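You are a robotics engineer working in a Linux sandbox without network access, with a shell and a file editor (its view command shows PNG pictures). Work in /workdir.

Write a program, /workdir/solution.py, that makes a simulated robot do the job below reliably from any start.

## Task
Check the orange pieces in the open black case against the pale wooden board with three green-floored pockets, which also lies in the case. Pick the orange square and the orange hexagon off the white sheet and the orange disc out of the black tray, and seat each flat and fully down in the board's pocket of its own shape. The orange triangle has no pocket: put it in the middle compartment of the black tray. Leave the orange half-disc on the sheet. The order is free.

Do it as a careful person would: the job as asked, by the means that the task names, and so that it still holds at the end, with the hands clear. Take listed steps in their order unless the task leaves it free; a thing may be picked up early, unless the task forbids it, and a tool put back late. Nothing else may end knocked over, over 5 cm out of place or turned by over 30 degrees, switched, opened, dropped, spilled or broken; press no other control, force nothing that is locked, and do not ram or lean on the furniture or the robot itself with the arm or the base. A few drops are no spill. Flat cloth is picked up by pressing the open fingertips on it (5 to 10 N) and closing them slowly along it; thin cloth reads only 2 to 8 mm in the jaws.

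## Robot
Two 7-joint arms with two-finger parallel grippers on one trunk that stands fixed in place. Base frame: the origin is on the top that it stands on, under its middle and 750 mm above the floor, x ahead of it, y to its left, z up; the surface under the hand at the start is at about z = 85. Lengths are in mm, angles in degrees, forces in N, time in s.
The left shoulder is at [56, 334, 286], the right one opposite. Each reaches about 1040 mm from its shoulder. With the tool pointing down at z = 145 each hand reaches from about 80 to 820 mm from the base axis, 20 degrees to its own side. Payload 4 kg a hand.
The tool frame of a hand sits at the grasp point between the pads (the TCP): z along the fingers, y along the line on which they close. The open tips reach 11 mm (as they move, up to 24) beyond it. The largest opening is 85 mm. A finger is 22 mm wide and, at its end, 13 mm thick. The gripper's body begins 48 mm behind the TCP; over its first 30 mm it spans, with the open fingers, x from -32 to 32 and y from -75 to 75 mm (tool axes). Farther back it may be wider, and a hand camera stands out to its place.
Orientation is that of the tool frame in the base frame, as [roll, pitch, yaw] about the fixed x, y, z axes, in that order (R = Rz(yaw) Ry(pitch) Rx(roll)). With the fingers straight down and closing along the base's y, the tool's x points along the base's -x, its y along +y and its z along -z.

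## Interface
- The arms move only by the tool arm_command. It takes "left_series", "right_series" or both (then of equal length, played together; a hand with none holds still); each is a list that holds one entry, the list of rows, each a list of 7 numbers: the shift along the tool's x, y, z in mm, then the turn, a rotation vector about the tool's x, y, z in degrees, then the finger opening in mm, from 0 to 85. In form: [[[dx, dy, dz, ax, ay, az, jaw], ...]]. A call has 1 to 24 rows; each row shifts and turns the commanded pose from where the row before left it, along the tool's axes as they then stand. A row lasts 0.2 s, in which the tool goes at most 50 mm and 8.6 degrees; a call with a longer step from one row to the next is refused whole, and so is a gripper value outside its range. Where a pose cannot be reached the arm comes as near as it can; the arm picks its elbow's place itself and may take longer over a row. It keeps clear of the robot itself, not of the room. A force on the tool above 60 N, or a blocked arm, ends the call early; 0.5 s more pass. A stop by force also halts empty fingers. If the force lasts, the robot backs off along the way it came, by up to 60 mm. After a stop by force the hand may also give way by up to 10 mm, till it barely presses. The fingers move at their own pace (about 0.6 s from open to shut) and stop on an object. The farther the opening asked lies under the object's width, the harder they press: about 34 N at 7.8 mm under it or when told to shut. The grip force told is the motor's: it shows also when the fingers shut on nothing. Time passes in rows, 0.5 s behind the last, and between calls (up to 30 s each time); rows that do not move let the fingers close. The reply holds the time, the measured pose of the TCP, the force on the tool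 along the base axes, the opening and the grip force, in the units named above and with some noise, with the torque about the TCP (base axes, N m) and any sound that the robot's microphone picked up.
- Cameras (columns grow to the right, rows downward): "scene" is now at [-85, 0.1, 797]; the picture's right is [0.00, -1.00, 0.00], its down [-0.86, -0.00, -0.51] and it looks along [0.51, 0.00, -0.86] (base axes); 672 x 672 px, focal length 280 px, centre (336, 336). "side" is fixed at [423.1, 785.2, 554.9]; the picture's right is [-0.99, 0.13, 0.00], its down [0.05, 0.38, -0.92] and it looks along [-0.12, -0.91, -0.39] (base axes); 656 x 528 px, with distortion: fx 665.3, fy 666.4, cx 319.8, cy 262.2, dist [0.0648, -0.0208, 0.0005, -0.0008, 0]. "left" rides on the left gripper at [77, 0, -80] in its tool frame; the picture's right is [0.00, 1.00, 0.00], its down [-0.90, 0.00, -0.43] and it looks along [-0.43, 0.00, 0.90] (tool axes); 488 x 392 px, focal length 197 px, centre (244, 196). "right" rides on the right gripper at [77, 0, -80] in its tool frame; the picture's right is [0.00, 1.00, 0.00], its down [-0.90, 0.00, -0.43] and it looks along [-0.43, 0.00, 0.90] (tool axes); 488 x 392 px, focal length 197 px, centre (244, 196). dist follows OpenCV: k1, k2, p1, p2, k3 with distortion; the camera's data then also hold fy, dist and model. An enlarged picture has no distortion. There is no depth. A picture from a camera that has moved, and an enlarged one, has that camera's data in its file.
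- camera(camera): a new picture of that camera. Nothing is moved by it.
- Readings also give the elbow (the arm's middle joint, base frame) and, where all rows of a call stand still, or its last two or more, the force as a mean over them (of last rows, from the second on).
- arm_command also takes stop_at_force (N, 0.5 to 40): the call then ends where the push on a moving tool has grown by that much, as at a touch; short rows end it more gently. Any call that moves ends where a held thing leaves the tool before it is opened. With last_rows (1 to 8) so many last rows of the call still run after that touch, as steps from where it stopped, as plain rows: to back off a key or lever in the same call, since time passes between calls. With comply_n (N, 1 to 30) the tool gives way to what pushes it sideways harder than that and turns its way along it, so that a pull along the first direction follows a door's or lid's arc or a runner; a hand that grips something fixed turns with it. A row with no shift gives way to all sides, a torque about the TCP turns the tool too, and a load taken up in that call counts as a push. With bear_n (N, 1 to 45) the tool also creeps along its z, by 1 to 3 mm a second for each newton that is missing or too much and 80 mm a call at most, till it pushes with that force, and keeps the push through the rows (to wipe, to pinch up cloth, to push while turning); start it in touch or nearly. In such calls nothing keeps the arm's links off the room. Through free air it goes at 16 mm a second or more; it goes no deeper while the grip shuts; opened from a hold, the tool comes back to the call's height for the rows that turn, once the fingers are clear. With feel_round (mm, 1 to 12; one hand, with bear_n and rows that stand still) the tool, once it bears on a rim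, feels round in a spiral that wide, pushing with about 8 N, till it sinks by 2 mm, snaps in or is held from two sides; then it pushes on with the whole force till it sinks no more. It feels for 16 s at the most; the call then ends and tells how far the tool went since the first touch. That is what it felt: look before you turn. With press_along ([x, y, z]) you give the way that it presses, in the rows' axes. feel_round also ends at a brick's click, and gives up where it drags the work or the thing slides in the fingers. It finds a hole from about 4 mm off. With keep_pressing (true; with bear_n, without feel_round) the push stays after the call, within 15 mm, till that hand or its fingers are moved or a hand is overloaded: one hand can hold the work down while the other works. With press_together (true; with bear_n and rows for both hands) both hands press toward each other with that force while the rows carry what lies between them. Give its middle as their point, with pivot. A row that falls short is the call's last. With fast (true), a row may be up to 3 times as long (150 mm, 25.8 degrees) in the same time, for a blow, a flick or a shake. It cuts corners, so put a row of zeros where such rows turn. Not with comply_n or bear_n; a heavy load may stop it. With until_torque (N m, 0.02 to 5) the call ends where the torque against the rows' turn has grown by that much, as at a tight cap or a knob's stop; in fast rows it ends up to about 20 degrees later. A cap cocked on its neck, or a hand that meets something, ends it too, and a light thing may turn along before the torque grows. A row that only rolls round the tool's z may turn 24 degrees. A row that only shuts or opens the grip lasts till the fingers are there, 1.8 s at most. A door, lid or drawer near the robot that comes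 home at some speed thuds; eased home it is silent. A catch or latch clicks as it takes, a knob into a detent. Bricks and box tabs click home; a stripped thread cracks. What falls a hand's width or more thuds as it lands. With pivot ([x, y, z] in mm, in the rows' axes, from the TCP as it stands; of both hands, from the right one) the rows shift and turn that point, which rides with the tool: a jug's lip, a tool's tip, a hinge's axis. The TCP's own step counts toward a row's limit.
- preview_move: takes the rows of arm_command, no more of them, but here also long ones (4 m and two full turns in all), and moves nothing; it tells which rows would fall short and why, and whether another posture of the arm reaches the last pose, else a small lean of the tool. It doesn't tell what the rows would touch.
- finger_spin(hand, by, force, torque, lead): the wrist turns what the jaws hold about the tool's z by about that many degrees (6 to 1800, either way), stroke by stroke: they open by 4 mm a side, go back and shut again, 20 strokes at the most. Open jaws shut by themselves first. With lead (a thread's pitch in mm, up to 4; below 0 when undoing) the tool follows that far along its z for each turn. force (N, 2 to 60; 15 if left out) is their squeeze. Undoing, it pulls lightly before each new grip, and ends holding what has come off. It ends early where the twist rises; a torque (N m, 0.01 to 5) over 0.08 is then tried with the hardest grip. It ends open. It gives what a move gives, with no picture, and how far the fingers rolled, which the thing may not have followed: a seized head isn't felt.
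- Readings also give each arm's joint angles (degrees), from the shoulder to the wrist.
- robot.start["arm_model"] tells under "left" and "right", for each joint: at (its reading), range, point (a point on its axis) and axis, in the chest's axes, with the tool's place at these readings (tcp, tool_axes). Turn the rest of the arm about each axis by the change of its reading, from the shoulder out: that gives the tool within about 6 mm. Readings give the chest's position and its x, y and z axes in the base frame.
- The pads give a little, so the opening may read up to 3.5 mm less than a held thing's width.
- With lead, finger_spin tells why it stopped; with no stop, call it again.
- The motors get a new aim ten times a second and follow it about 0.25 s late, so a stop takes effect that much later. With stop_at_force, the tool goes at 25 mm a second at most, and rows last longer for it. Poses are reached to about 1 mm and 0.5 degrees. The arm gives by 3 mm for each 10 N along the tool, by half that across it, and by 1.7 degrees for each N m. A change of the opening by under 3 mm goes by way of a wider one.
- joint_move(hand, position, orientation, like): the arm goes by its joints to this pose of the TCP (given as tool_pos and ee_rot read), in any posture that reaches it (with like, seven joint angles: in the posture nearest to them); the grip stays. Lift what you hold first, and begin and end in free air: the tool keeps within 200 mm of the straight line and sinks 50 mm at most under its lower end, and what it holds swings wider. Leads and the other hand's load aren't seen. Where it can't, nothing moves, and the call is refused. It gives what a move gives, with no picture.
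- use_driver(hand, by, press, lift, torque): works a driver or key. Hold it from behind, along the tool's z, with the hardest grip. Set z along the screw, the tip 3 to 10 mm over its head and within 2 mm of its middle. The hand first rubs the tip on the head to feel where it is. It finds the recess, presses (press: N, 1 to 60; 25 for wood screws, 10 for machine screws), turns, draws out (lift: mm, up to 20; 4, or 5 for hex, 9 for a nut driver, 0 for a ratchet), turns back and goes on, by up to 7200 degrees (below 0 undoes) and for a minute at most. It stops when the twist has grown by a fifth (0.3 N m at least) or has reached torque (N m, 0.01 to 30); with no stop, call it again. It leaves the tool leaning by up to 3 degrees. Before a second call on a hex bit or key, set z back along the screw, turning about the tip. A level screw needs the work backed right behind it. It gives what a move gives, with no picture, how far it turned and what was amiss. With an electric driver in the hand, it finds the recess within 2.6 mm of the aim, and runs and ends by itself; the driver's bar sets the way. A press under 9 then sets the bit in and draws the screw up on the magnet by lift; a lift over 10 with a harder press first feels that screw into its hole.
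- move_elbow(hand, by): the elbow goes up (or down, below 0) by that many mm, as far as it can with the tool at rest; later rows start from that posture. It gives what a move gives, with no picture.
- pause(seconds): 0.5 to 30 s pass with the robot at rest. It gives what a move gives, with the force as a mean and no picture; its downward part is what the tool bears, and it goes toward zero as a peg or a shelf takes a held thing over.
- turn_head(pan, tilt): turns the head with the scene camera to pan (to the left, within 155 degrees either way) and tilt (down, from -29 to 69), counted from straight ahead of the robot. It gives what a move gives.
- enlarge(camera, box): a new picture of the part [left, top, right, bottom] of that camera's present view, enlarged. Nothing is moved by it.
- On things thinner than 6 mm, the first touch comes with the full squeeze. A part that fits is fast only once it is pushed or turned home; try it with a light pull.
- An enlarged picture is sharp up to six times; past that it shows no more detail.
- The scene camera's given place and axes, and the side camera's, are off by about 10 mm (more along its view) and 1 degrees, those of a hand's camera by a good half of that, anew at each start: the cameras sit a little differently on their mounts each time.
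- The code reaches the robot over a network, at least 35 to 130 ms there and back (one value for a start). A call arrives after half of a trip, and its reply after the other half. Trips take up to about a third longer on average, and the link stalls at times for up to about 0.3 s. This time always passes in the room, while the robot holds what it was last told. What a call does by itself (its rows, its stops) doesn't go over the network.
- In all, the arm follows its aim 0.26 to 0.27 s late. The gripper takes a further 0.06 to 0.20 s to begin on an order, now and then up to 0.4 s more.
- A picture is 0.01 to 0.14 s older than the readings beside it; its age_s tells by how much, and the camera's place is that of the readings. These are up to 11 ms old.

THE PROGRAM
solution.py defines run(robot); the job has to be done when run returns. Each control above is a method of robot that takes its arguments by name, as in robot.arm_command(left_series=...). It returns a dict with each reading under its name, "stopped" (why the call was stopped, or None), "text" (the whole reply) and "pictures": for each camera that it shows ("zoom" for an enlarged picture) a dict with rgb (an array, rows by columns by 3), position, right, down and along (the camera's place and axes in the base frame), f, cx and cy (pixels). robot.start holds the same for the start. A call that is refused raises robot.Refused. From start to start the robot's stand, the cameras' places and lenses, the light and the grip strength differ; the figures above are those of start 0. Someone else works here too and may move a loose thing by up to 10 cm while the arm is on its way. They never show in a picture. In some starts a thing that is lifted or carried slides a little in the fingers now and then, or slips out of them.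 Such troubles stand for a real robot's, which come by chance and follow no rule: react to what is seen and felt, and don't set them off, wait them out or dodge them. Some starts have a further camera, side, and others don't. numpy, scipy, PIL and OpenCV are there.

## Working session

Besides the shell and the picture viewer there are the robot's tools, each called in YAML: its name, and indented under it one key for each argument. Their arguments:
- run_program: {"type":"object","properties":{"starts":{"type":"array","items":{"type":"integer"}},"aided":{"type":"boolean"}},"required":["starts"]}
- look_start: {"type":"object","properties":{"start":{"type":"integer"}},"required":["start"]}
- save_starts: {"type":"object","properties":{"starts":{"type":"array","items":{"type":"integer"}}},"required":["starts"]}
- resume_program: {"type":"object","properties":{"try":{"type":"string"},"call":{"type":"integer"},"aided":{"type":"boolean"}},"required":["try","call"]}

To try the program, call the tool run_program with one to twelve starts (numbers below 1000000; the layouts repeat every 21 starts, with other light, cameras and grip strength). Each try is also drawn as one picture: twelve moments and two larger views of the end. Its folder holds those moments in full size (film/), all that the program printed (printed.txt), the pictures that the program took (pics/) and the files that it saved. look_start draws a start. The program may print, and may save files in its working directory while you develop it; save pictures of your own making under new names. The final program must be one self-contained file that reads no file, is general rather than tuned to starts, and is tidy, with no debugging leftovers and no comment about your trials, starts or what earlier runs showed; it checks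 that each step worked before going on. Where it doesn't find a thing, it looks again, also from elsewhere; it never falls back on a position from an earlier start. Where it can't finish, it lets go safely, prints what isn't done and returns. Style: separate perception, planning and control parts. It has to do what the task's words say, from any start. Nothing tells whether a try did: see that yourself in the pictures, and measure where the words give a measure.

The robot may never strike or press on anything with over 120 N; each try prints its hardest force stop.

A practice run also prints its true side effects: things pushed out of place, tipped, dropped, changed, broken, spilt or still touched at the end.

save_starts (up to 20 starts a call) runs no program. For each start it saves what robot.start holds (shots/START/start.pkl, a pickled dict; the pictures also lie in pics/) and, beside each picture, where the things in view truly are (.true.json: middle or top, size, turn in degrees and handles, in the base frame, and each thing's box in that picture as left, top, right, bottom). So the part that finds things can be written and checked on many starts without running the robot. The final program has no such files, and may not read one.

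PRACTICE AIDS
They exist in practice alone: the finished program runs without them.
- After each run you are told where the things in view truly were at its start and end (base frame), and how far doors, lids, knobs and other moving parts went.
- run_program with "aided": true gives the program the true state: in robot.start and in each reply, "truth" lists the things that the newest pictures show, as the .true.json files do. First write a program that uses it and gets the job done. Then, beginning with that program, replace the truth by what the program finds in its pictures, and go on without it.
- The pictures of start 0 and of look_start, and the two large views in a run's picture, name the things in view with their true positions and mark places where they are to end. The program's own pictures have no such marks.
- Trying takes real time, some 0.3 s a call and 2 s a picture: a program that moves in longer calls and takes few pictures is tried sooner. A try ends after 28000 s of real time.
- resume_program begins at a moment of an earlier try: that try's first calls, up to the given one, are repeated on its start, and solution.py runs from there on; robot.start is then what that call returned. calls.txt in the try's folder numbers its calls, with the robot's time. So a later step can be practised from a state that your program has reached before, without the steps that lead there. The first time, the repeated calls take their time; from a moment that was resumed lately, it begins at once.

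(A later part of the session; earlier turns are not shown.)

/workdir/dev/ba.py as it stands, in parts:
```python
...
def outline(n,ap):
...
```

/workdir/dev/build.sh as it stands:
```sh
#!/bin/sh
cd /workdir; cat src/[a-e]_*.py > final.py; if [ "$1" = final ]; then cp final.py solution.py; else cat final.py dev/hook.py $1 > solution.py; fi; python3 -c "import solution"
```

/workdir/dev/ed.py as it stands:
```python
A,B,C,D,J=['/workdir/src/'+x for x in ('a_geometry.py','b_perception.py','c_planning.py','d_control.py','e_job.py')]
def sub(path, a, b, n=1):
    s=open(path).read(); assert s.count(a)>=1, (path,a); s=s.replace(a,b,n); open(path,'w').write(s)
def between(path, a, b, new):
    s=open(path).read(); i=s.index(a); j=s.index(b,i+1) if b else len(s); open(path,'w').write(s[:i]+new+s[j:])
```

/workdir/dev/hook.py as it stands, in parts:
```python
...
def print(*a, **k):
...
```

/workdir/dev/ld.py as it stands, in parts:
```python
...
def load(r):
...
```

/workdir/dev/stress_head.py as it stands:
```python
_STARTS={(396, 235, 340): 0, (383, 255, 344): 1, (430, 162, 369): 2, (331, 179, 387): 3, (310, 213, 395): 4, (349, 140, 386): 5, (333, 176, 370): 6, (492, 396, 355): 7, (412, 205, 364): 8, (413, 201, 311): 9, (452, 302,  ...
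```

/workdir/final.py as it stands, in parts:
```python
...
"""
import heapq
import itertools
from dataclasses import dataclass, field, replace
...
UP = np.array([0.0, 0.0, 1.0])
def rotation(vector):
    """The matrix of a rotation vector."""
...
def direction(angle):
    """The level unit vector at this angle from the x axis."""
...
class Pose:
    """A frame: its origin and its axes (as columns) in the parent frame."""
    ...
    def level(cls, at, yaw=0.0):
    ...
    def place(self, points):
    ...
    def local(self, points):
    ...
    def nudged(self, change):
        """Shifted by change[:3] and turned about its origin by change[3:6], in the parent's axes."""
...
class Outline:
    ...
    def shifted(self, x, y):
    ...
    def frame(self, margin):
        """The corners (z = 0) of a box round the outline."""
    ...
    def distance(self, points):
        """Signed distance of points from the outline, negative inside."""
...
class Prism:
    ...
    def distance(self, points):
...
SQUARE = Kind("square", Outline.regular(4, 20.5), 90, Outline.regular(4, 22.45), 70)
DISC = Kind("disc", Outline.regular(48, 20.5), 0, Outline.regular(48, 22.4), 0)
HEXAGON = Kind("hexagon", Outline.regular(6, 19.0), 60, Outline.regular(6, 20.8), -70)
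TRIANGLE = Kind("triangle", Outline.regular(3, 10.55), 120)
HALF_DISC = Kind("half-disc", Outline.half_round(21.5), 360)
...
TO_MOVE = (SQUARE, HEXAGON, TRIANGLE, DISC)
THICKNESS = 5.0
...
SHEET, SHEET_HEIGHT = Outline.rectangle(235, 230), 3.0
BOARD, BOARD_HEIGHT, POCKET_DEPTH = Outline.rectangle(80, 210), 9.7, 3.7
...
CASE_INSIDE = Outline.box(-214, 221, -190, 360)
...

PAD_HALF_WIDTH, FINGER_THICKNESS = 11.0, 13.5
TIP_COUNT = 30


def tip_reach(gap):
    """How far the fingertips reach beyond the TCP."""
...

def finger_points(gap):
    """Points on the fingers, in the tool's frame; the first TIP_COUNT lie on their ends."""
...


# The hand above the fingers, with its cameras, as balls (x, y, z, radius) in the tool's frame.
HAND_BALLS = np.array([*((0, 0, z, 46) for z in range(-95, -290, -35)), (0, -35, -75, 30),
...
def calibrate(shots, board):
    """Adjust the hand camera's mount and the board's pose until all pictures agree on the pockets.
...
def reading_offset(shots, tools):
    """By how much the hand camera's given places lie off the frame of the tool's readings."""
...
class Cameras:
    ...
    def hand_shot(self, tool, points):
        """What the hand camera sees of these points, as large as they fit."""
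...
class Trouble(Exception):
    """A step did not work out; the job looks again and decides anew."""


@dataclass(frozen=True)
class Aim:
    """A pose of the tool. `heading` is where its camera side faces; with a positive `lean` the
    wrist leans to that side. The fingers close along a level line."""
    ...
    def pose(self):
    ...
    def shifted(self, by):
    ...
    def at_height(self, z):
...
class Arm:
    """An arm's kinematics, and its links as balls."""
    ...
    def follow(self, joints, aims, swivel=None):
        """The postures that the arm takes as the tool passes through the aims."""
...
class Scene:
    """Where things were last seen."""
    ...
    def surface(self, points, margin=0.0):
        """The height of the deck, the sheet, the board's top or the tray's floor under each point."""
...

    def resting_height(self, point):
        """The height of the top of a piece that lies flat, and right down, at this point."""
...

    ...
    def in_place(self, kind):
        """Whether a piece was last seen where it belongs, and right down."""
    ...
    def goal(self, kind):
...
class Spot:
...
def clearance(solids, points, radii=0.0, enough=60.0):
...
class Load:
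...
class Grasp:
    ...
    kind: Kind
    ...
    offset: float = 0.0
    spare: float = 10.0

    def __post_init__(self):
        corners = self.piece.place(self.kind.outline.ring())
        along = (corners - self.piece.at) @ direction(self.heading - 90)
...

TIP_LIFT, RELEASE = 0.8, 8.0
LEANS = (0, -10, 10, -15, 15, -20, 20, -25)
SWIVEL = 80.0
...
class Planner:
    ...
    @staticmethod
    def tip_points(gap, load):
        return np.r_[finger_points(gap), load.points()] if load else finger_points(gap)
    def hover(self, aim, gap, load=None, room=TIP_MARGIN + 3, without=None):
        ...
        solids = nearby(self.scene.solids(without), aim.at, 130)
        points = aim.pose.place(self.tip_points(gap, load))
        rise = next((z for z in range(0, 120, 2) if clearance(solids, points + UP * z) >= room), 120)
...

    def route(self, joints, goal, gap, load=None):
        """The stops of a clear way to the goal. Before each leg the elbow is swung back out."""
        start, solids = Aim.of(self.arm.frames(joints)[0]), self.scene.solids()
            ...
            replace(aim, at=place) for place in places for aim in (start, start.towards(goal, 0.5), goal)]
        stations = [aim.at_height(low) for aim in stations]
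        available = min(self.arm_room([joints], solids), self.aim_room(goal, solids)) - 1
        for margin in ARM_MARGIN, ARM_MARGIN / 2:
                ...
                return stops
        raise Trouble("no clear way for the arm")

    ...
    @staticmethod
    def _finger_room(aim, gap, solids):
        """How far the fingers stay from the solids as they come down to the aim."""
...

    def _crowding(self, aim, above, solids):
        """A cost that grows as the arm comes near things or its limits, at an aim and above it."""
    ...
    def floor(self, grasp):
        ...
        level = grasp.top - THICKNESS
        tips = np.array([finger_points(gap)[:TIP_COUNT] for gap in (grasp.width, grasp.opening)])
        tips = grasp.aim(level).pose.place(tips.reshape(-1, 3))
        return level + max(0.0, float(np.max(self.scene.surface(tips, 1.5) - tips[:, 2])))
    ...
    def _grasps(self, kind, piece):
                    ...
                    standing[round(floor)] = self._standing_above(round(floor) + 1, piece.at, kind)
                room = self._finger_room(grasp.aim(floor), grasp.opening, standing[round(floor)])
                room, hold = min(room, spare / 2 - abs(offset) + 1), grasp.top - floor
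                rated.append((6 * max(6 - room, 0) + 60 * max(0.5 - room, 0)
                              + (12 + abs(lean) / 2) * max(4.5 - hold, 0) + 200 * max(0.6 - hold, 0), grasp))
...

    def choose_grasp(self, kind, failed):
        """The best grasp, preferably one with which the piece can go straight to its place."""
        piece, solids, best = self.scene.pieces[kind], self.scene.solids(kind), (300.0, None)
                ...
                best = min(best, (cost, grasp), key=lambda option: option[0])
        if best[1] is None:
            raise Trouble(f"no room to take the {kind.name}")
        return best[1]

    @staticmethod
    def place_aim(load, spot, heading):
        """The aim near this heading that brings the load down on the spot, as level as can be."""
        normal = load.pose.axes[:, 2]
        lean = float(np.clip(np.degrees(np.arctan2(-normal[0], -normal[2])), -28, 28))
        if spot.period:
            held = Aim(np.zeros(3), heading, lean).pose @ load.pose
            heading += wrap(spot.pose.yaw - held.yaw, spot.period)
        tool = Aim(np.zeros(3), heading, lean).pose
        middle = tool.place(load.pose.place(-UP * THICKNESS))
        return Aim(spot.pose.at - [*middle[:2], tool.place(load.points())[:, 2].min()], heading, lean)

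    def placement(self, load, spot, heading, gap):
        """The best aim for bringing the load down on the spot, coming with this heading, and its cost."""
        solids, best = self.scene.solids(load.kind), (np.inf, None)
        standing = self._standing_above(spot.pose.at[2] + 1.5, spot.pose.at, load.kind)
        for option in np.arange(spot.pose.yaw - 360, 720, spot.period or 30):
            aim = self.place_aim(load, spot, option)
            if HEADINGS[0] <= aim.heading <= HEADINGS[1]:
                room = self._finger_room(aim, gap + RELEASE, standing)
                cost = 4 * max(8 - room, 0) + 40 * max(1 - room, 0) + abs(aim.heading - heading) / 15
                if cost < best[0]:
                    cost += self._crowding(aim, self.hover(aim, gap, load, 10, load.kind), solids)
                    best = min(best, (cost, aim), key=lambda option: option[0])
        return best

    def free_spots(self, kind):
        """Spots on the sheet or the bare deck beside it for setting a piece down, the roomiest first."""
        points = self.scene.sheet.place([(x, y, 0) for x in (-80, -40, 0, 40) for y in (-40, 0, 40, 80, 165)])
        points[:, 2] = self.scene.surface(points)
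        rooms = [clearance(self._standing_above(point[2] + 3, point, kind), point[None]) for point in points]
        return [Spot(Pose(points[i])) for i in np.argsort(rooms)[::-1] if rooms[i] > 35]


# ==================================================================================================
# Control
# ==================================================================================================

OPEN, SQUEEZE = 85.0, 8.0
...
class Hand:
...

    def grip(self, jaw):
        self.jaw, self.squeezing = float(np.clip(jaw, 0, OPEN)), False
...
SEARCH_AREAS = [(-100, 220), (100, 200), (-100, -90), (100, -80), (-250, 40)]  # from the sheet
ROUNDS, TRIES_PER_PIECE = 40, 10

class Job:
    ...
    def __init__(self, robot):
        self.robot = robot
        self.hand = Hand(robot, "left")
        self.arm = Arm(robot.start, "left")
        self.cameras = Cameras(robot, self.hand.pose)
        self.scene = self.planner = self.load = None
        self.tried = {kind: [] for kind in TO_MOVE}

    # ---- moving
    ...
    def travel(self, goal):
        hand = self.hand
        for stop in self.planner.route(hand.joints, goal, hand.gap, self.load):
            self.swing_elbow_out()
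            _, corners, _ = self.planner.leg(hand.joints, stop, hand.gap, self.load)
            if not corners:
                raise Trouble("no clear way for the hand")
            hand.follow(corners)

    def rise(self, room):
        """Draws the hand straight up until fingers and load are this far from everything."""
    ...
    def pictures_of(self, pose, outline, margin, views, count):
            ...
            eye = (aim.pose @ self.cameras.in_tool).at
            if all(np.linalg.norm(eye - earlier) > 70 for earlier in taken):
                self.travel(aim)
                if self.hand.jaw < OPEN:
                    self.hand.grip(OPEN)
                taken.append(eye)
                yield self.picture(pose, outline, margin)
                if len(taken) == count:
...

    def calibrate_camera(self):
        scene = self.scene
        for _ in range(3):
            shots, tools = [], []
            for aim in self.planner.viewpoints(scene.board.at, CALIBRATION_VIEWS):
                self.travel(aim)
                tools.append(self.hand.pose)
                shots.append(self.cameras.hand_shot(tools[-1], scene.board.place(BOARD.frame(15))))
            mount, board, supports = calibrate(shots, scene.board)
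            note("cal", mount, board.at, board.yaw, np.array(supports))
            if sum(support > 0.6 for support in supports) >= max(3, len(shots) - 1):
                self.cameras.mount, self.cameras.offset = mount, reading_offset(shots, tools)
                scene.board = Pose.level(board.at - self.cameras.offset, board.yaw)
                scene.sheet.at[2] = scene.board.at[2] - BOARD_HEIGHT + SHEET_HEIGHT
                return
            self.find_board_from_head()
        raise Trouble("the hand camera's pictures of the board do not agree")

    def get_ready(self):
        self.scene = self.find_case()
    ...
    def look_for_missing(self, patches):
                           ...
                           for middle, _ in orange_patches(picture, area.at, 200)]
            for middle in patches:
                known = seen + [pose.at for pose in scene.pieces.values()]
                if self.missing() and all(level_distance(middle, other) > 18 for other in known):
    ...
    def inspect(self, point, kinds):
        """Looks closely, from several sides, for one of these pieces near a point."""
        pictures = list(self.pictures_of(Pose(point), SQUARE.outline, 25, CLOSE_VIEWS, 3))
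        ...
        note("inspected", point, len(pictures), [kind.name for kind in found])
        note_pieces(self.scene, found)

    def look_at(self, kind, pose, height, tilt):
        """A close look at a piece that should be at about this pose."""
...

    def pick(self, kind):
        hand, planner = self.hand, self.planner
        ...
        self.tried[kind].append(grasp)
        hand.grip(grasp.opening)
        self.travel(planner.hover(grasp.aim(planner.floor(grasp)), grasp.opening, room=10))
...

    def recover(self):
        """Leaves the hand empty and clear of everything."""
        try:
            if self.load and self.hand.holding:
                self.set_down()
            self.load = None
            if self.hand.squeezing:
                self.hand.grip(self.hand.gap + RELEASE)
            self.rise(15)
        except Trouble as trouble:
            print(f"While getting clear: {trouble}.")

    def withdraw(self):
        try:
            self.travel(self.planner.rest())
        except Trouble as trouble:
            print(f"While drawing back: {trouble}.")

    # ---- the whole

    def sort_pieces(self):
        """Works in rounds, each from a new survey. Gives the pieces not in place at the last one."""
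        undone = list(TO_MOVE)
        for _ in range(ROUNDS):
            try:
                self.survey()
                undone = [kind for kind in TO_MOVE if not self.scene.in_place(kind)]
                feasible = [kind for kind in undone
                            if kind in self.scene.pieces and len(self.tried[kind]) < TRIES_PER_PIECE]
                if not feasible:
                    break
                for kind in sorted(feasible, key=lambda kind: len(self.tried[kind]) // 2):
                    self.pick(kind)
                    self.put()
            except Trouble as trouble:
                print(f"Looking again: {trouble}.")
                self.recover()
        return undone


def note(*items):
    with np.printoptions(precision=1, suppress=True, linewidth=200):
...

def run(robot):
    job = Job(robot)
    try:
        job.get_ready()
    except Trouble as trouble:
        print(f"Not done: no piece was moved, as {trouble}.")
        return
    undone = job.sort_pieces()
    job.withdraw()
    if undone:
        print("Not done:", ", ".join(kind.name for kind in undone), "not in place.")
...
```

View /workdir/m1.png

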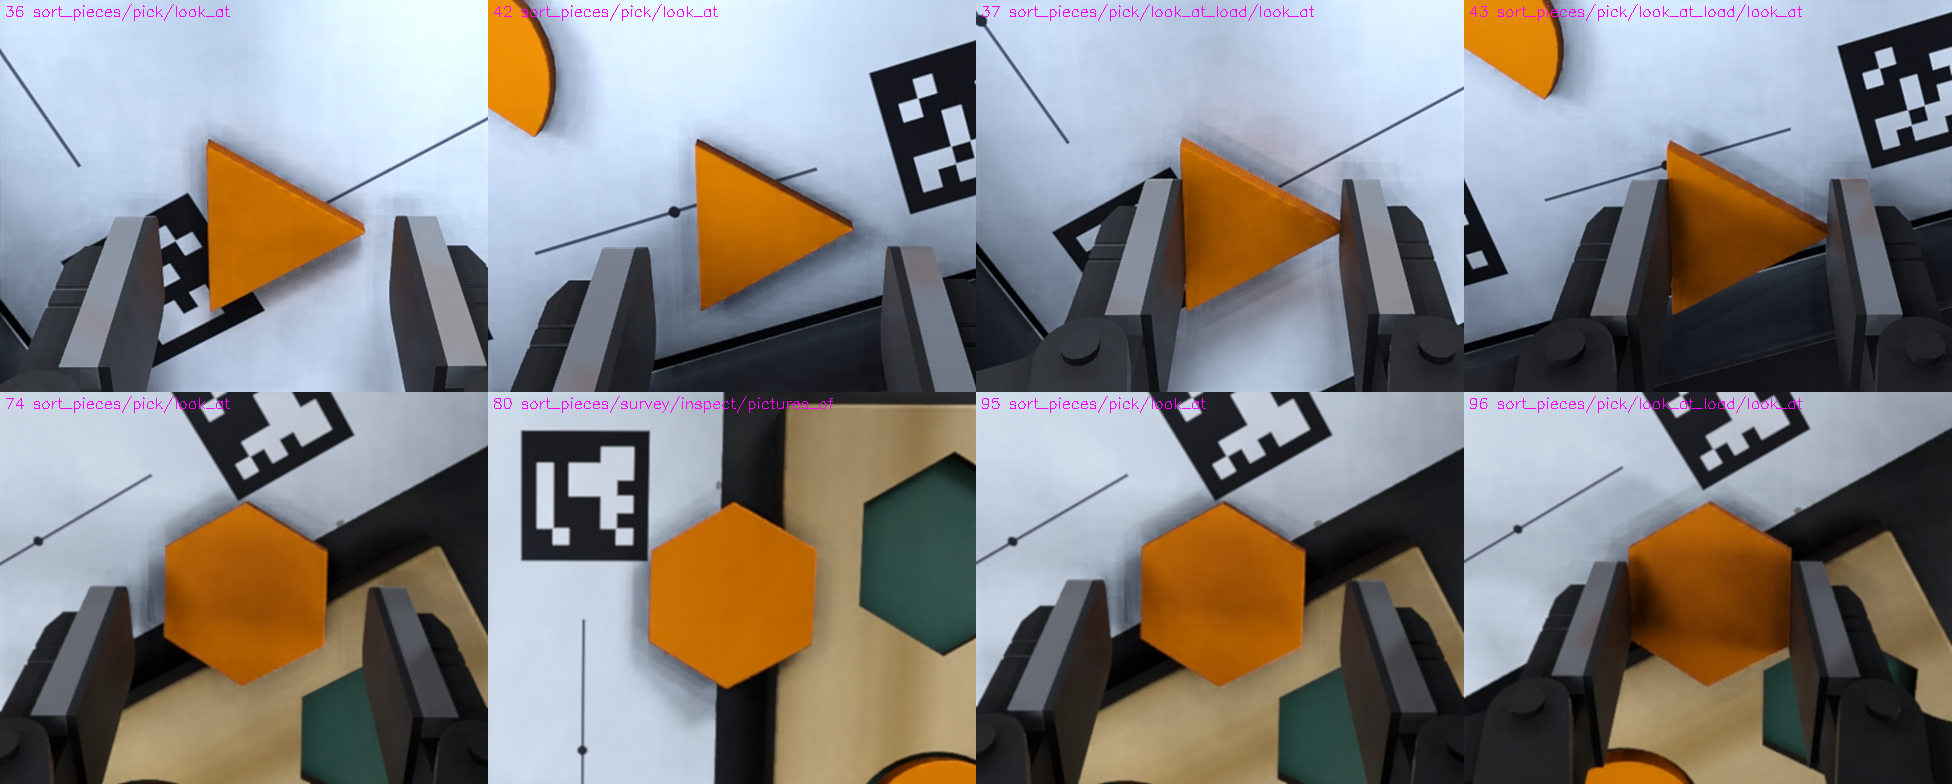

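```bash
cd /workdir && python3 - <<'E'
import sys; sys.path.insert(0,'/workdir/dev')
from ed import *
sub(C,'''    """A step did not work out; the job looks again and decides anew."""
''','''    """A step did not work out; the job looks again and decides anew."""


class NoWay(Trouble):
    """No clear way to an aim was found."""
''')
sub(C,'''    spare: float = 10.0

''','''    spare: float = 10.0
    difficulty: float = 0.0

''')
sub(C,'''TIP_LIFT, RELEASE = 0.8, 8.0
''','''TIP_LIFT, RELEASE, SHUT = 0.8, 8.0, 2.0
CRAMPED = 45.0  # the difficulty from which a piece is better slid to a freer place than taken
''')
sub(C,'''    def route(self, joints, goal, gap, load=None):
        """The stops of a clear way to the goal. Before each leg the elbow is swung back out."""''','''    def route(self, joints, goal, gap, load=None, trail=()):
        """The stops of a clear way to the goal, if need be back by the trail of earlier stops.
        Before each leg the elbow is swung back out."""''')
sub(C,'''        stations = [aim.at_height(low) for aim in stations]
''','''        stations = [aim.at_height(low) for aim in stations] + list(trail)
''')
sub(C,'''raise Trouble("no clear way for the arm")''','''raise NoWay("no clear way for the arm")''')
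between(C,'''                rated.append((6 * max(6 - room, 0)''','''    def choose_grasp''','''                grasp.difficulty = (6 * max(6 - room, 0) + 60 * max(0.5 - room, 0)
                                    + (12 + abs(lean) / 2) * max(4.5 - hold, 0) + 200 * max(0.6 - hold, 0))
                rated.append(grasp)
                if room >= 6 or room < -8:
                    break
            grasp = min(rated, key=lambda grasp: grasp.difficulty)
            slant = abs(piece.axes[:, 2] @ direction(heading - 90))
            options.append((grasp.difficulty + 100 * slant + abs(lean) + abs(heading - 260) / 20, grasp))
        return sorted(options, key=lambda option: option[0])

''')
sub(C,'''        """The best grasp, preferably one with which the piece can go straight to its place."""''','''        """The best grasp, preferably one with which the piece can go straight to its place, or None."""''')
sub(C,'''        if best[1] is None:
            raise Trouble(f"no room to take the {kind.name}")
        return best[1]
''','''        return best[1]

    def _room_at(self, point, kind):
        """How far it is from a point on a surface to the nearest thing that stands in the fingers' way."""
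        point = np.array([*point[:2], self.scene.surface(point)])
        return clearance(self._standing_above(point[2] + 3, point, kind), point[None], enough=45.0)

    def _freeing_shift(self, kind, piece):
        """A level shift, clear of everything, after which a piece lies flat and with more room, or None."""
        solids = nearby(self.scene.solids(kind), piece.at, 90)
        rim = piece.place(kind.outline.rim(5)[0] - UP * (THICKNESS - 1))
        needed = min(clearance(solids, rim), 0.5) - 0.5
        best = (self._room_at(piece.at, kind) + 2 if piece.tilt < 3 else 0.0, None)
        for length, angle in itertools.product((5, 10, 15, 22, 30, 45), range(0, 360, 20)):
            shift = direction(angle) * length
            drops = rim[:, 2].min() - self.scene.surface(rim + shift)
            path = rim + shift * np.linspace(0, 1, 12)[:, None, None]
            if np.ptp(drops) < 0.5 and drops[0] < 10 and clearance(solids, path) >= needed:
                best = max(best, (self._room_at(piece.at + shift, kind) - length / 8, shift),
                           key=lambda option: option[0])
        return best[1]

    def choose_slide(self, kind):
        """An aim at which the shut fingertips press on a piece, and the shift that frees it, or None."""
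        piece, solids, best = self.scene.pieces[kind], self.scene.solids(kind), (np.inf, None)
        shift, near = self._freeing_shift(kind, piece), nearby(solids, piece.at, 120)
        if shift is None:
            return None
        for lean, heading, ahead in itertools.product(LEANS, np.arange(180, HEADINGS[1], 30), (0, 7)):
            tips = Aim(np.zeros(3), heading, lean).pose.place(finger_points(SHUT)[:TIP_COUNT])
            heights = tips @ piece.axes[:, 2]
            contact = piece.place(piece.local(piece.at + ahead * shift / np.linalg.norm(shift)) * [1, 1, 0])
            aim = Aim(contact - tips[heights < heights.min() + 1].mean(axis=0), heading, lean)
            ends = aim, aim.shifted(shift)
            room = min(self._finger_room(end, SHUT, near) for end in ends)
            cost = 10 * max(4 - room, 0) + abs(lean) + ahead + abs(heading - 260) / 20
            if room > 1 and cost < best[0]:
                cost += max(self._crowding(end, self.hover(end, SHUT, room=12), solids) for end in ends)
                best = min(best, (cost, (aim, shift)), key=lambda option: option[0])
        return best[1]
''')
sub(C,'''        points[:, 2] = self.scene.surface(points)
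        rooms = [clearance(self._standing_above(point[2] + 3, point, kind), point[None]) for point in points]
        return [Spot(Pose(points[i])) for i in np.argsort(rooms)[::-1] if rooms[i] > 35]''','''        points[:, 2] = self.scene.surface(points)
        rooms = [self._room_at(point, kind, 60) for point in points]
        return [Spot(Pose(points[i])) for i in np.argsort(rooms)[::-1] if rooms[i] > 35]''')
sub(C,'def _room_at(self, point, kind):','def _room_at(self, point, kind, enough=45.0):')
sub(C,'point[None], enough=45.0)','point[None], enough=enough)')
sub(C,'''    def resting_height(self''','''    def in_case(self, point):
        return CASE_INSIDE.distance(self.sheet.local(point)) < 15

    def resting_height(self''')

sub(D,'''    def grip(self, jaw):''','''    def drag(self, by):
        """Shifts the tool while it keeps pressing lightly on what it touches."""
        if self.shift(by, 3.0, bear_n=TOUCH_FORCE):
            raise Trouble(f"the {self.name} hand was stopped while it slid a piece")

    def grip(self, jaw):''')

sub(J,'''        self.tried = {kind: [] for kind in TO_MOVE}
''','''        self.trail = []
        self.tries = {kind: 0 for kind in TO_MOVE}
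        self.grasps = {kind: [] for kind in TO_MOVE}
''')
sub(J,'''        for stop in self.planner.route(hand.joints, goal, hand.gap, self.load):
''','''        for stop in self.planner.route(hand.joints, goal, hand.gap, self.load, self.trail[-2:]):
            self.trail.append(hand.aim)
''')
sub(J,'''raise Trouble("no clear way for the hand")''','''raise NoWay("no clear way for the hand")''')
sub(J,'''                self.travel(aim)
                if self.hand.jaw < OPEN:''','''                try:
                    self.travel(aim)
                except NoWay:
                    continue
                if self.hand.jaw < OPEN:''')
sub(J,'''            for middle in patches:
                known''','''            for middle in filter(scene.in_case, patches):
                known''')
between(J,'''    def pick(self, kind):''','''        hand.grip(grasp.opening)''','''    def slide(self, kind, aim, shift):
        """Presses the shut fingertips on a piece, draws it along, and looks where it has ended."""
        hand, scene = self.hand, self.scene
        note("SLIDE", kind.name, aim.at, aim.heading, aim.lean, shift)
        hand.grip(SHUT)
        self.travel(self.planner.hover(aim, SHUT, room=10))
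        self.swing_elbow_out()
        hand.settle(aim.shifted(UP * 5), 1.0)
        if not hand.touch_down(9):
            raise Trouble(f"the fingertips did not meet the {kind.name}")
        hand.drag(shift)
        piece = scene.pieces[kind] = scene.pieces[kind].nudged([*shift, 0, 0, 0])
        self.rise(12)
        if not self.inspect(piece.at, [kind]):
            raise Trouble(f"the {kind.name} is not where it was slid to")

    def find_grasp(self, kind):
        """A grasp for a piece. One that the fingers can hardly get round is first slid free."""
        grasp = self.planner.choose_grasp(kind, self.grasps[kind])
        if not grasp or grasp.difficulty > CRAMPED - 5 * len(self.grasps[kind]):
            slide = self.planner.choose_slide(kind)
            if slide:
                self.slide(kind, *slide)
                grasp = self.planner.choose_grasp(kind, self.grasps[kind])
        if not grasp:
            raise Trouble(f"there is no room to take the {kind.name}")
        return grasp

    def pick(self, kind):
        hand, planner = self.hand, self.planner
        grasp = self.find_grasp(kind)
        note("GRASP", kind.name, grasp.heading, grasp.lean, grasp.offset, grasp.spare, grasp.difficulty)
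        self.grasps[kind].append(grasp)
''')
sub(J,'''        note_pieces(self.scene, found)
''','''        note_pieces(self.scene, found)
        return bool(found)
''')
sub(J,'''for one of these pieces near a point."""''','''for one of these pieces; gives whether it is there."""''')
between(J,'''    def recover(self):''','''def note(''','''    def recover(self):
        """Leaves the hand empty and clear of everything."""
        try:
            if self.load and self.hand.holding:
                self.set_down()
            self.load = None
            if self.hand.squeezing:
                self.hand.grip(self.hand.gap + RELEASE)
            if self.calibrated:
                self.rise(15)
        except Trouble as trouble:
            print(f"While getting clear: {trouble}.")

    def withdraw(self):
        try:
            if self.calibrated:
                self.travel(self.planner.rest())
        except Trouble as trouble:
            print(f"While drawing back: {trouble}.")

    # ---- the whole

    def undone(self):
        return [kind for kind in TO_MOVE if not (self.scene and self.scene.in_place(kind))]

    def work_a_round(self):
        """Surveys the case and moves what is out of place; gives whether there was anything to move."""
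        if not self.calibrated:
            self.get_ready()
        self.survey()
        feasible = [kind for kind in self.undone()
                    if kind in self.scene.pieces and self.tries[kind] < TRIES_PER_PIECE]
        for kind in sorted(feasible, key=lambda kind: self.tries[kind] // 2):
            self.tries[kind] += 1
            self.pick(kind)
            self.put()
        return bool(feasible)

    def work(self):
        """Works in rounds until a survey leaves nothing to move, or the rounds get nowhere."""
        fruitless = 0
        while fruitless < FRUITLESS_ROUNDS:
            tries = sum(self.tries.values())
            try:
                if not self.work_a_round():
                    return
            except Trouble as trouble:
                print(f"Looking again: {trouble}.")
                self.recover()
            fruitless = 0 if sum(self.tries.values()) > tries else fruitless + 1

    def report(self):
        if self.undone():
            print("Not done: not seen in place:", ", ".join(kind.name for kind in self.undone()))
            return
        half_disc = self.scene.pieces.get(HALF_DISC)
        if half_disc and SHEET.distance(self.scene.sheet.local(half_disc.at)) < 0:
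            print("Done: all four pieces are in place, and the half-disc is on the sheet.")
        else:
            print("All four pieces are in place, but the half-disc was not seen on the sheet.")


''')
between(J,'''def run(robot):''',None,'''def run(robot):
    job = Job(robot)
    try:
        job.work()
    except (ArithmeticError, LookupError, ValueError, cv2.error) as error:
        print(f"Stopping, as a computation failed: {error!r}.")
        job.recover()
    job.withdraw()
    job.report()
''')
sub(J,'ROUNDS, TRIES_PER_PIECE = 40, 10','FRUITLESS_ROUNDS, TRIES_PER_PIECE = 5, 10')
sub(J,'''        self.trail = []
''','''        self.calibrated = False
        self.trail = []
''')
between(J,'''    def calibrate_camera(self):''','''    def get_ready''','''    def calibrate_camera(self):
        scene, shots, tools = self.scene, [], []
        for aim in self.planner.viewpoints(scene.board.at, CALIBRATION_VIEWS):
            if self.try_travel(aim):
                tools.append(self.hand.pose)
                shots.append(self.cameras.hand_shot(tools[-1], scene.board.place(BOARD.frame(15))))
        mount, board, supports = calibrate(shots, scene.board)
        note("cal", mount, board.at, board.yaw, np.array(supports))
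        if sum(support > 0.6 for support in supports) < max(3, len(shots) - 1):
            raise Trouble("the hand camera's pictures of the board do not agree")
        self.cameras.mount, self.cameras.offset = mount, reading_offset(shots, tools)
        scene.board = Pose.level(board.at - self.cameras.offset, board.yaw)
        scene.sheet.at[2] = scene.board.at[2] - BOARD_HEIGHT + SHEET_HEIGHT
        self.calibrated = True

''')
sub(J,'''    def rise(self, room):''','''    def try_travel(self, goal):
        """Travels if there is a way; gives whether there was."""
        try:
            self.travel(goal)
        except NoWay:
            return False
        return True

    def rise(self, room):''')
sub(J,'''            if all(np.linalg.norm(eye - earlier) > 70 for earlier in taken):
                try:
                    self.travel(aim)
                except NoWay:
                    continue
''','''            if all(np.linalg.norm(eye - earlier) > 70 for earlier in taken) and self.try_travel(aim):
''')
E
grep -n "def get_ready" -A 12 src/e_job.py
cat > dev/t20.py <<'E'
import sys,pickle,time; sys.path.insert(0,'/workdir')
from final import *
d=pickle.load(open('/workdir/runs/013_start6/out.pkl','rb'))
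arm=Arm(d['start'],'left')
for S in [(450,0),(400,50)]:
  S=np.array([*S,88.]); sc=Scene(Pose.level(S,0),Pose.level(S+(-171,20,6.7),0),Pose.level(S+(168,2,29),0)); P=Planner(arm,sc)
  def T(kind,at,yaw=0,tilt=(0,0,0)):
    sc.pieces={kind:Pose(S+at,rotation(tilt)@rotation(UP*yaw)),HALF_DISC:Pose.level(S+(37,-24,5),127)}
    t=time.time(); g=P.choose_grasp(kind,[]); t1=time.time(); s=P.choose_slide(kind)
    with np.printoptions(precision=0,suppress=True): print(kind.name,at,g and (round(g.heading),g.lean,round(g.difficulty)),s and (s[0].at-S,s[0].heading,s[0].lean,s[1]),round(t1-t,1),round(time.time()-t1,1))
  T(DISC,(171,69,5));T(DISC,(168,75,5));T(DISC,(163,70,5));T(DISC,(159,70,5));T(DISC,(146,62,5));T(DISC,(190,90,5));T(DISC,(146,-60,5))
  T(TRIANGLE,(140,52,5),20);T(TRIANGLE,(108,20,5),0);T(HEXAGON,(-120,-40,8.3),0,(0,12,0));T(SQUARE,(-118,40,8.3),40,(0,12,0));T(DISC,(141,75,18),0,(0,42,0));T(DISC,(104,75,18),0,(0,-42,0))
  T(SQUARE,(-5,-30,5),20);T(SQUARE,(-190,90,11.7),5);T(SQUARE,(-165,94,10),2,(3,-5,0))
E
sh dev/build.sh; python3 dev/t20.py
```

```text
134:    def get_ready(self):
135-        self.scene = self.find_case()
136-        self.planner = Planner(self.arm, self.scene)
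137-        for posture in self.planner.unfolding(self.hand.joints):
138-            self.hand.take_posture(self.arm, posture)
139-        self.update_sheet(self.picture(self.scene.sheet, SHEET, 50))
140-        right = Hand(self.robot, "right")
141-        right.follow(self.planner.parking(Arm(self.robot.start, "right"), right.joints), 15.0)
142-        self.calibrate_camera()
143-
144-    def survey(self):
145-        """Finds the board, the tray and the pieces anew."""
146-        scene = self.scene
disc (171, 69, 5) (270, 0, 21) (array([171.,  69.,  29.]), np.float64(240.0), 0, array([-8.,  6.,  0.])) 4.4 1.0
disc (168, 75, 5) (240, 0, 13) None 4.5 0.2
disc (163, 70, 5) (180, 0, 25) (array([163.,  70.,  29.]), np.float64(240.0), 0, array([1., 5., 0.])) 4.8 1.0
disc (159, 70, 5) (180, 0, 25) (array([159.,  70.,  29.]), np.float64(270.0), 0, array([1., 5., 0.])) 4.7 1.1
disc (146, 62, 5) (180, 0, 17) (array([146.,  62.,  29.]), np.float64(270.0), 0, array([17., 14.,  0.])) 4.5 1.0
disc (190, 90, 5) (180, 10, 15) (array([185.,  86.,  29.]), np.float64(240.0), 0, array([-17., -14.,   0.])) 3.4 3.2
disc (146, -60, 5) (270, -10, 21) (array([151., -64.,  29.]), np.float64(270.0), 0, array([ 11., -10.,   0.])) 4.9 1.8
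triangle (140, 52, 5) (290, 0, 14) (array([145.,  56.,  29.]), np.float64(270.0), 0, array([23., 19.,  0.])) 2.0 0.9
triangle (108, 20, 5) (270, -15, 27) (array([104.,  20.,  30.]), np.float64(180.0), -10, array([-34.,  29.,   0.])) 1.5 1.2
hexagon (-120, -40, 8.3) (330, 0, 254) (array([-113.,  -40.,   34.]), np.float64(180.0), 10, array([45.,  0.,  0.])) 0.3 2.2
square (-118, 40, 8.3) None (array([-102.,   41.,   34.]), np.float64(300.0), -10, array([45.,  0.,  0.])) 0.1 1.9
disc (141, 75, 18) (360, 0, 31) (array([159.,  77.,  42.]), np.float64(240.0), 0, array([22.,  0.,  0.])) 1.7 1.6
disc (104, 75, 18) (180, -10, 0) (array([90., 71., 43.]), np.float64(270.0), -10, array([-28.,  10.,   0.])) 0.7 1.8
square (-5, -30, 5) (200, -25, 0) (array([ -5., -30.,  31.]), np.float64(300.0), -25, array([-17.,  14.,   0.])) 0.8 5.1
square (-190, 90, 11.7) (185, 0, 0) (array([-190.,   90.,   36.]), np.float64(270.0), 0, array([22.,  0.,  0.])) 0.3 0.9
square (-165, 94, 10) (182, 0, 27) (array([-177.,   89.,   34.]), np.float64(270.0), 0, array([5., 0., 0.])) 0.2 1.1
disc (171, 69, 5) (270, 0, 21) (array([171.,  69.,  29.]), np.float64(240.0), 0, array([-8.,  6.,  0.])) 6.3 1.2
disc (168, 75, 5) (240, 0, 13) None 5.5 0.3
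disc (163, 70, 5) (180, 0, 25) (array([163.,  70.,  29.]), np.float64(240.0), 0, array([1., 5., 0.])) 5.4 1.1
disc (159, 70, 5) (180, 0, 25) (array([159.,  70.,  29.]), np.float64(270.0), 0, array([1., 5., 0.])) 4.7 1.0
disc (146, 62, 5) (180, 0, 17) (array([146.,  62.,  29.]), np.float64(270.0), 0, array([17., 14.,  0.])) 4.3 0.9
disc (190, 90, 5) (180, 10, 15) (array([185.,  86.,  29.]), np.float64(240.0), 0, array([-17., -14.,   0.])) 3.3 2.8
disc (146, -60, 5) (270, 0, 21) (array([146., -60.,  29.]), np.float64(270.0), 0, array([ 11., -10.,   0.])) 4.5 1.2
triangle (140, 52, 5) (290, 0, 14) (array([145.,  56.,  29.]), np.float64(270.0), 0, array([23., 19.,  0.])) 2.1 0.9
triangle (108, 20, 5) (270, -15, 27) (array([104.,  20.,  30.]), np.float64(180.0), -10, array([-34.,  29.,   0.])) 1.5 1.1
hexagon (-120, -40, 8.3) None (array([-111.,  -33.,   34.]), np.float64(330.0), -15, array([45.,  0.,  0.])) 0.2 2.4
square (-118, 40, 8.3) None (array([-102.,   41.,   34.]), np.float64(300.0), -10, array([45.,  0.,  0.])) 0.1 1.6
disc (141, 75, 18) (360, 0, 31) (array([159.,  77.,  42.]), np.float64(240.0), 0, array([22.,  0.,  0.])) 1.4 1.0
disc (104, 75, 18) (180, -10, 0) (array([90., 71., 43.]), np.float64(270.0), -10, array([-28.,  10.,   0.])) 0.5 1.3
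square (-5, -30, 5) (200, -25, 0) (array([ -5., -30.,  31.]), np.float64(270.0), -25, array([-17.,  14.,   0.])) 0.5 4.2
square (-190, 90, 11.7) (185, -10, 0) (array([-190.,   94.,   37.]), np.float64(270.0), 10, array([22.,  0.,  0.])) 0.5 1.4
square (-165, 94, 10) (182, 0, 27) (array([-177.,   89.,   34.]), np.float64(270.0), 0, array([5., 0., 0.])) 0.2 1.1
```

```bash
cd /workdir && python3 - <<'E'
import sys; sys.path.insert(0,'/workdir/dev')
from ed import *
sub(A,'''PAD_HALF_WIDTH, FINGER_THICKNESS = 11.0, 13.5
TIP_COUNT = 30
''','''PAD_HALF_WIDTH, FINGER_THICKNESS = 11.0, 13.5
''')
between(A,'def finger_points(gap):','# The hand above the fingers','''def _finger_section(gap, back, across):
    """Points on both fingers, this far behind their ends. `across` holds x and the way out from the pad."""
    return np.array([(x, side * (gap / 2 + out * FINGER_THICKNESS), tip_reach(gap) - back)
                     for side in (-1, 1) for x, out in across])


def tip_points(gap):
    """Points round the fingers' ends, in the tool's frame, so close that no wall fits between them."""
    edge = [(x, out) for x in np.linspace(-PAD_HALF_WIDTH, PAD_HALF_WIDTH, 10) for out in (0, 1)]
    ends = [(x, out) for x in (-PAD_HALF_WIDTH, PAD_HALF_WIDTH) for out in np.arange(1, 6) / 6]
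    return _finger_section(gap, 0, edge + ends)


@functools.lru_cache(maxsize=256)
def finger_points(gap):
    """Points all over the fingers, in the tool's frame."""
    sections = [(9, (0, 1)), (19, (0, 1)), (29, (0, 1.2)), (40, (0, 1, 2)), (52, (1, 2.4)), (75, (2.4,))]
    xs = np.linspace(-PAD_HALF_WIDTH, PAD_HALF_WIDTH, 5)
    return np.vstack([tip_points(gap)] + [_finger_section(gap, back, list(itertools.product(xs, outs)))
                                          for back, outs in sections])


''')
sub(A,'def tip_points(gap):','@functools.lru_cache(maxsize=256)\ndef tip_points(gap):')
sub(A,'import heapq\n','import functools\nimport heapq\n')
sub(C,'''    def tip_points(gap, load):''','''    def _hand_points(gap, load):''')
sub(C,'self.tip_points(gap, load)','self._hand_points(gap, load)',5)
sub(C,'''np.array([finger_points(gap)[:TIP_COUNT] for gap in (grasp.width, grasp.opening)])
        tips = grasp.aim(level).pose.place(tips.reshape(-1, 3))''','''grasp.aim(level).pose.place(np.r_[tip_points(grasp.width), tip_points(grasp.opening)])''')
sub(C,'finger_points(SHUT)[:TIP_COUNT]','tip_points(SHUT)')
between(C,'''    def _finger_room(aim, gap, solids):''','''    def _crowding''','''    def _finger_room(aim, gap, solids, closing_to=None):
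        """How far the fingers stay from the solids as they come down to the aim, and close there."""
        points = aim.pose.place(finger_points(gap))
        closed = [aim.pose.place(tip_points(closing_to))] if closing_to else []
        return clearance(solids, np.vstack([points, points + UP * 14, *closed]), enough=10.0)

''')
sub(C,'grasp.opening, standing[round(floor)])','grasp.opening, standing[round(floor)], grasp.width)')
sub(C,'''self._finger_room(aim, gap + RELEASE, standing)''','''self._finger_room(aim, gap + RELEASE, standing, gap)''')
sub(C,'''+ 60 * max(0.5 - room, 0)''','''+ 60 * max(1 - room, 0)''')
E
grep -n TIP_COUNT src/*; sh dev/build.sh; python3 dev/t20.py | head -16 | sed 's/np.float64//; s/array//g'
```

```text
disc (171, 69, 5) (270, 0, 21) (([171.,  69.,  29.]), (240.0), 0, ([-8.,  6.,  0.])) 1.7 0.7
disc (168, 75, 5) (240, 0, 13) None 1.7 0.2
disc (163, 70, 5) (300, 0, 27) (([163.,  70.,  29.]), (240.0), 0, ([1., 5., 0.])) 1.9 0.7
disc (159, 70, 5) (180, 0, 126) (([159.,  70.,  29.]), (270.0), 0, ([1., 5., 0.])) 1.7 0.7
disc (146, 62, 5) (270, 0, 129) (([146.,  62.,  29.]), (270.0), 0, ([17., 14.,  0.])) 1.5 0.6
disc (190, 90, 5) (180, 10, 112) (([185.,  86.,  29.]), (240.0), 0, ([-17., -14.,   0.])) 1.4 2.3
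disc (146, -60, 5) (270, -10, 129) (([151., -64.,  29.]), (270.0), 0, ([ 11., -10.,   0.])) 1.8 1.3
triangle (140, 52, 5) (290, 10, 106) (([145.,  56.,  29.]), (270.0), 0, ([23., 19.,  0.])) 0.6 0.5
triangle (108, 20, 5) (270, -15, 142) (([103.,  20.,  30.]), (180.0), -10, ([-34.,  29.,   0.])) 1.3 0.8
hexagon (-120, -40, 8.3) (330, 0, 254) (([-114.,  -40.,   34.]), (180.0), 10, ([45.,  0.,  0.])) 0.2 1.5
square (-118, 40, 8.3) None (([-104.,   41.,   34.]), (300.0), -10, ([45.,  0.,  0.])) 0.0 1.0
disc (141, 75, 18) (360, 0, 122) (([158.,  76.,  42.]), (240.0), 0, ([22.,  0.,  0.])) 0.9 0.7
disc (104, 75, 18) (180, -10, 0) (([90., 72., 43.]), (270.0), -10, ([-28.,  10.,   0.])) 0.3 0.9
square (-5, -30, 5) (200, -25, 0) (([ -5., -30.,  31.]), (300.0), -25, ([-17.,  14.,   0.])) 0.3 3.7
square (-190, 90, 11.7) (185, 0, 0) (([-190.,   90.,   36.]), (270.0), 0, ([22.,  0.,  0.])) 0.1 0.4
square (-165, 94, 10) (182, 0, 27) (([-177.,   88.,   34.]), (270.0), 0, ([5., 0., 0.])) 0.1 0.4
```

```bash
cd /workdir && python3 - <<'E'
import sys; sys.path.insert(0,'/workdir/dev')
from ed import *
between(C,'    def _room_at(','    def _freeing_shift','''    def _room_at(self, point, kind):
        """How far it is from a point on a surface to the things that stand in the fingers' way.
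        Several things near it leave less room than the nearest one alone."""
        point = np.array([*point[:2], self.scene.surface(point)])
        distances = [solid.distance(point) for solid in self._standing_above(point[2] + 3, point, kind)]
        return float(-12 * np.log(np.exp(-np.array([50, *distances]) / 12).sum()))

''')
sub(C,'needed = min(clearance(solids, rim), 0.5) - 0.5','needed = np.clip(clearance(solids, rim) - 0.5, -1.5, 0)')
sub(C,'self._room_at(piece.at, kind) + 2 if','self._room_at(piece.at, kind) + 0.3 if')
sub(C,'- length / 8, shift)','- length / 20, shift)')
sub(C,'self._room_at(point, kind, 60)','self._room_at(point, kind)')
sub(C,'if rooms[i] > 35]','if rooms[i] > 30]')
sub(J,'''        self.hand = Hand(robot, "left")
''','''        self.hand, self.idle_hand = Hand(robot, "left"), Hand(robot, "right")
''')
sub(J,'self.calibrated = False','self.ready = self.calibrated = False')
sub(J,'''        right = Hand(self.robot, "right")
        right.follow(self.planner.parking(Arm(self.robot.start, "right"), right.joints), 15.0)
        self.calibrate_camera()
''','''        parking = self.planner.parking(Arm(self.robot.start, "right"), self.idle_hand.joints)
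        self.idle_hand.follow(parking, 15.0)
        self.ready = True
''')
sub(J,'''            raise Trouble("the hand camera's pictures''','''            self.find_board_from_head()
            raise Trouble("the hand camera's pictures''')
sub(J,'''        if not self.calibrated:
            self.get_ready()
''','''        if not self.ready:
            self.get_ready()
        if not self.calibrated:
            self.calibrate_camera()
''')
sub(J,'            if self.calibrated:\n','            if self.ready:\n',2)
E
sh dev/build.sh; python3 dev/t20.py | head -16 | sed 's/np.float64//; s/array//g'
cat > dev/scen2.py <<'E'
_SCEN={
 3:{'square':[('board',46,60,8)],'hexagon':[('board',48,-60,8)],'triangle':[('tray',-15,65,6)],'disc':[('tray',-12,66,6)]},
 4:{'square':[('board',52,30,8)],'hexagon':[('board',43,-40,8)],'triangle':[('sheet',100,20,5)],'disc':[('tray',-33,62,6)]},
 6:{'square':[('sheet',-5,-35,8)],'hexagon':[('board',-20,-45,8)],'disc':[('tray',-52,70,6),('board',50,20,8)]},
 8:{'square':[('board',-12,60,10)],'hexagon':[('board',5,-65,3)],'disc':[('tray',15,88,6),('board',8,8,4)]},
}
E
cat dev/stress_head.py dev/scen2.py dev/stress_body.py > dev/stress.py; sh dev/build.sh dev/stress.py
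```

```text
disc (171, 69, 5) (270, 0, 21) (([171.,  69.,  29.]), (240.0), 0, ([-2.,  4.,  0.])) 1.8 0.7
disc (168, 75, 5) (240, 0, 13) None 1.7 0.2
disc (163, 70, 5) (300, 0, 27) (([163.,  70.,  29.]), (240.0), 0, ([1., 5., 0.])) 1.9 0.6
disc (159, 70, 5) (180, 0, 126) (([159.,  70.,  29.]), (270.0), 0, ([4., 3., 0.])) 1.7 0.6
disc (146, 62, 5) (270, 0, 129) (([146.,  62.,  29.]), (270.0), 0, ([17., 14.,  0.])) 1.8 0.6
disc (190, 90, 5) (180, 10, 112) (([185.,  86.,  29.]), (240.0), 0, ([-23., -19.,   0.])) 1.3 2.2
disc (146, -60, 5) (270, -10, 129) (([153., -62.,  29.]), (270.0), 0, ([21., -8.,  0.])) 1.8 1.3
triangle (140, 52, 5) (290, 10, 106) (([145.,  56.,  29.]), (270.0), 0, ([23., 19.,  0.])) 0.6 0.6
triangle (108, 20, 5) (270, -15, 142) (([103.,  20.,  30.]), (180.0), -10, ([-42.,  15.,   0.])) 1.4 0.9
hexagon (-120, -40, 8.3) (330, 0, 254) (([-114.,  -40.,   34.]), (180.0), 10, ([45.,  0.,  0.])) 0.2 1.6
square (-118, 40, 8.3) None (([-104.,   41.,   34.]), (300.0), -10, ([45.,  0.,  0.])) 0.0 1.2
disc (141, 75, 18) (360, 0, 122) (([158.,  76.,  42.]), (240.0), 0, ([22.,  0.,  0.])) 1.1 0.8
disc (104, 75, 18) (180, -10, 0) (([90., 72., 43.]), (270.0), -10, ([-45.,   0.,   0.])) 0.4 1.4
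square (-5, -30, 5) (200, -25, 0) (([ -5., -30.,  31.]), (300.0), -25, ([-42.,  15.,   0.])) 0.4 4.9
square (-190, 90, 11.7) (185, 0, 0) (([-190.,   90.,   36.]), (270.0), 0, ([ 34., -29.,   0.])) 0.1 0.6
square (-165, 94, 10) (182, 0, 27) None 0.1 0.1
```

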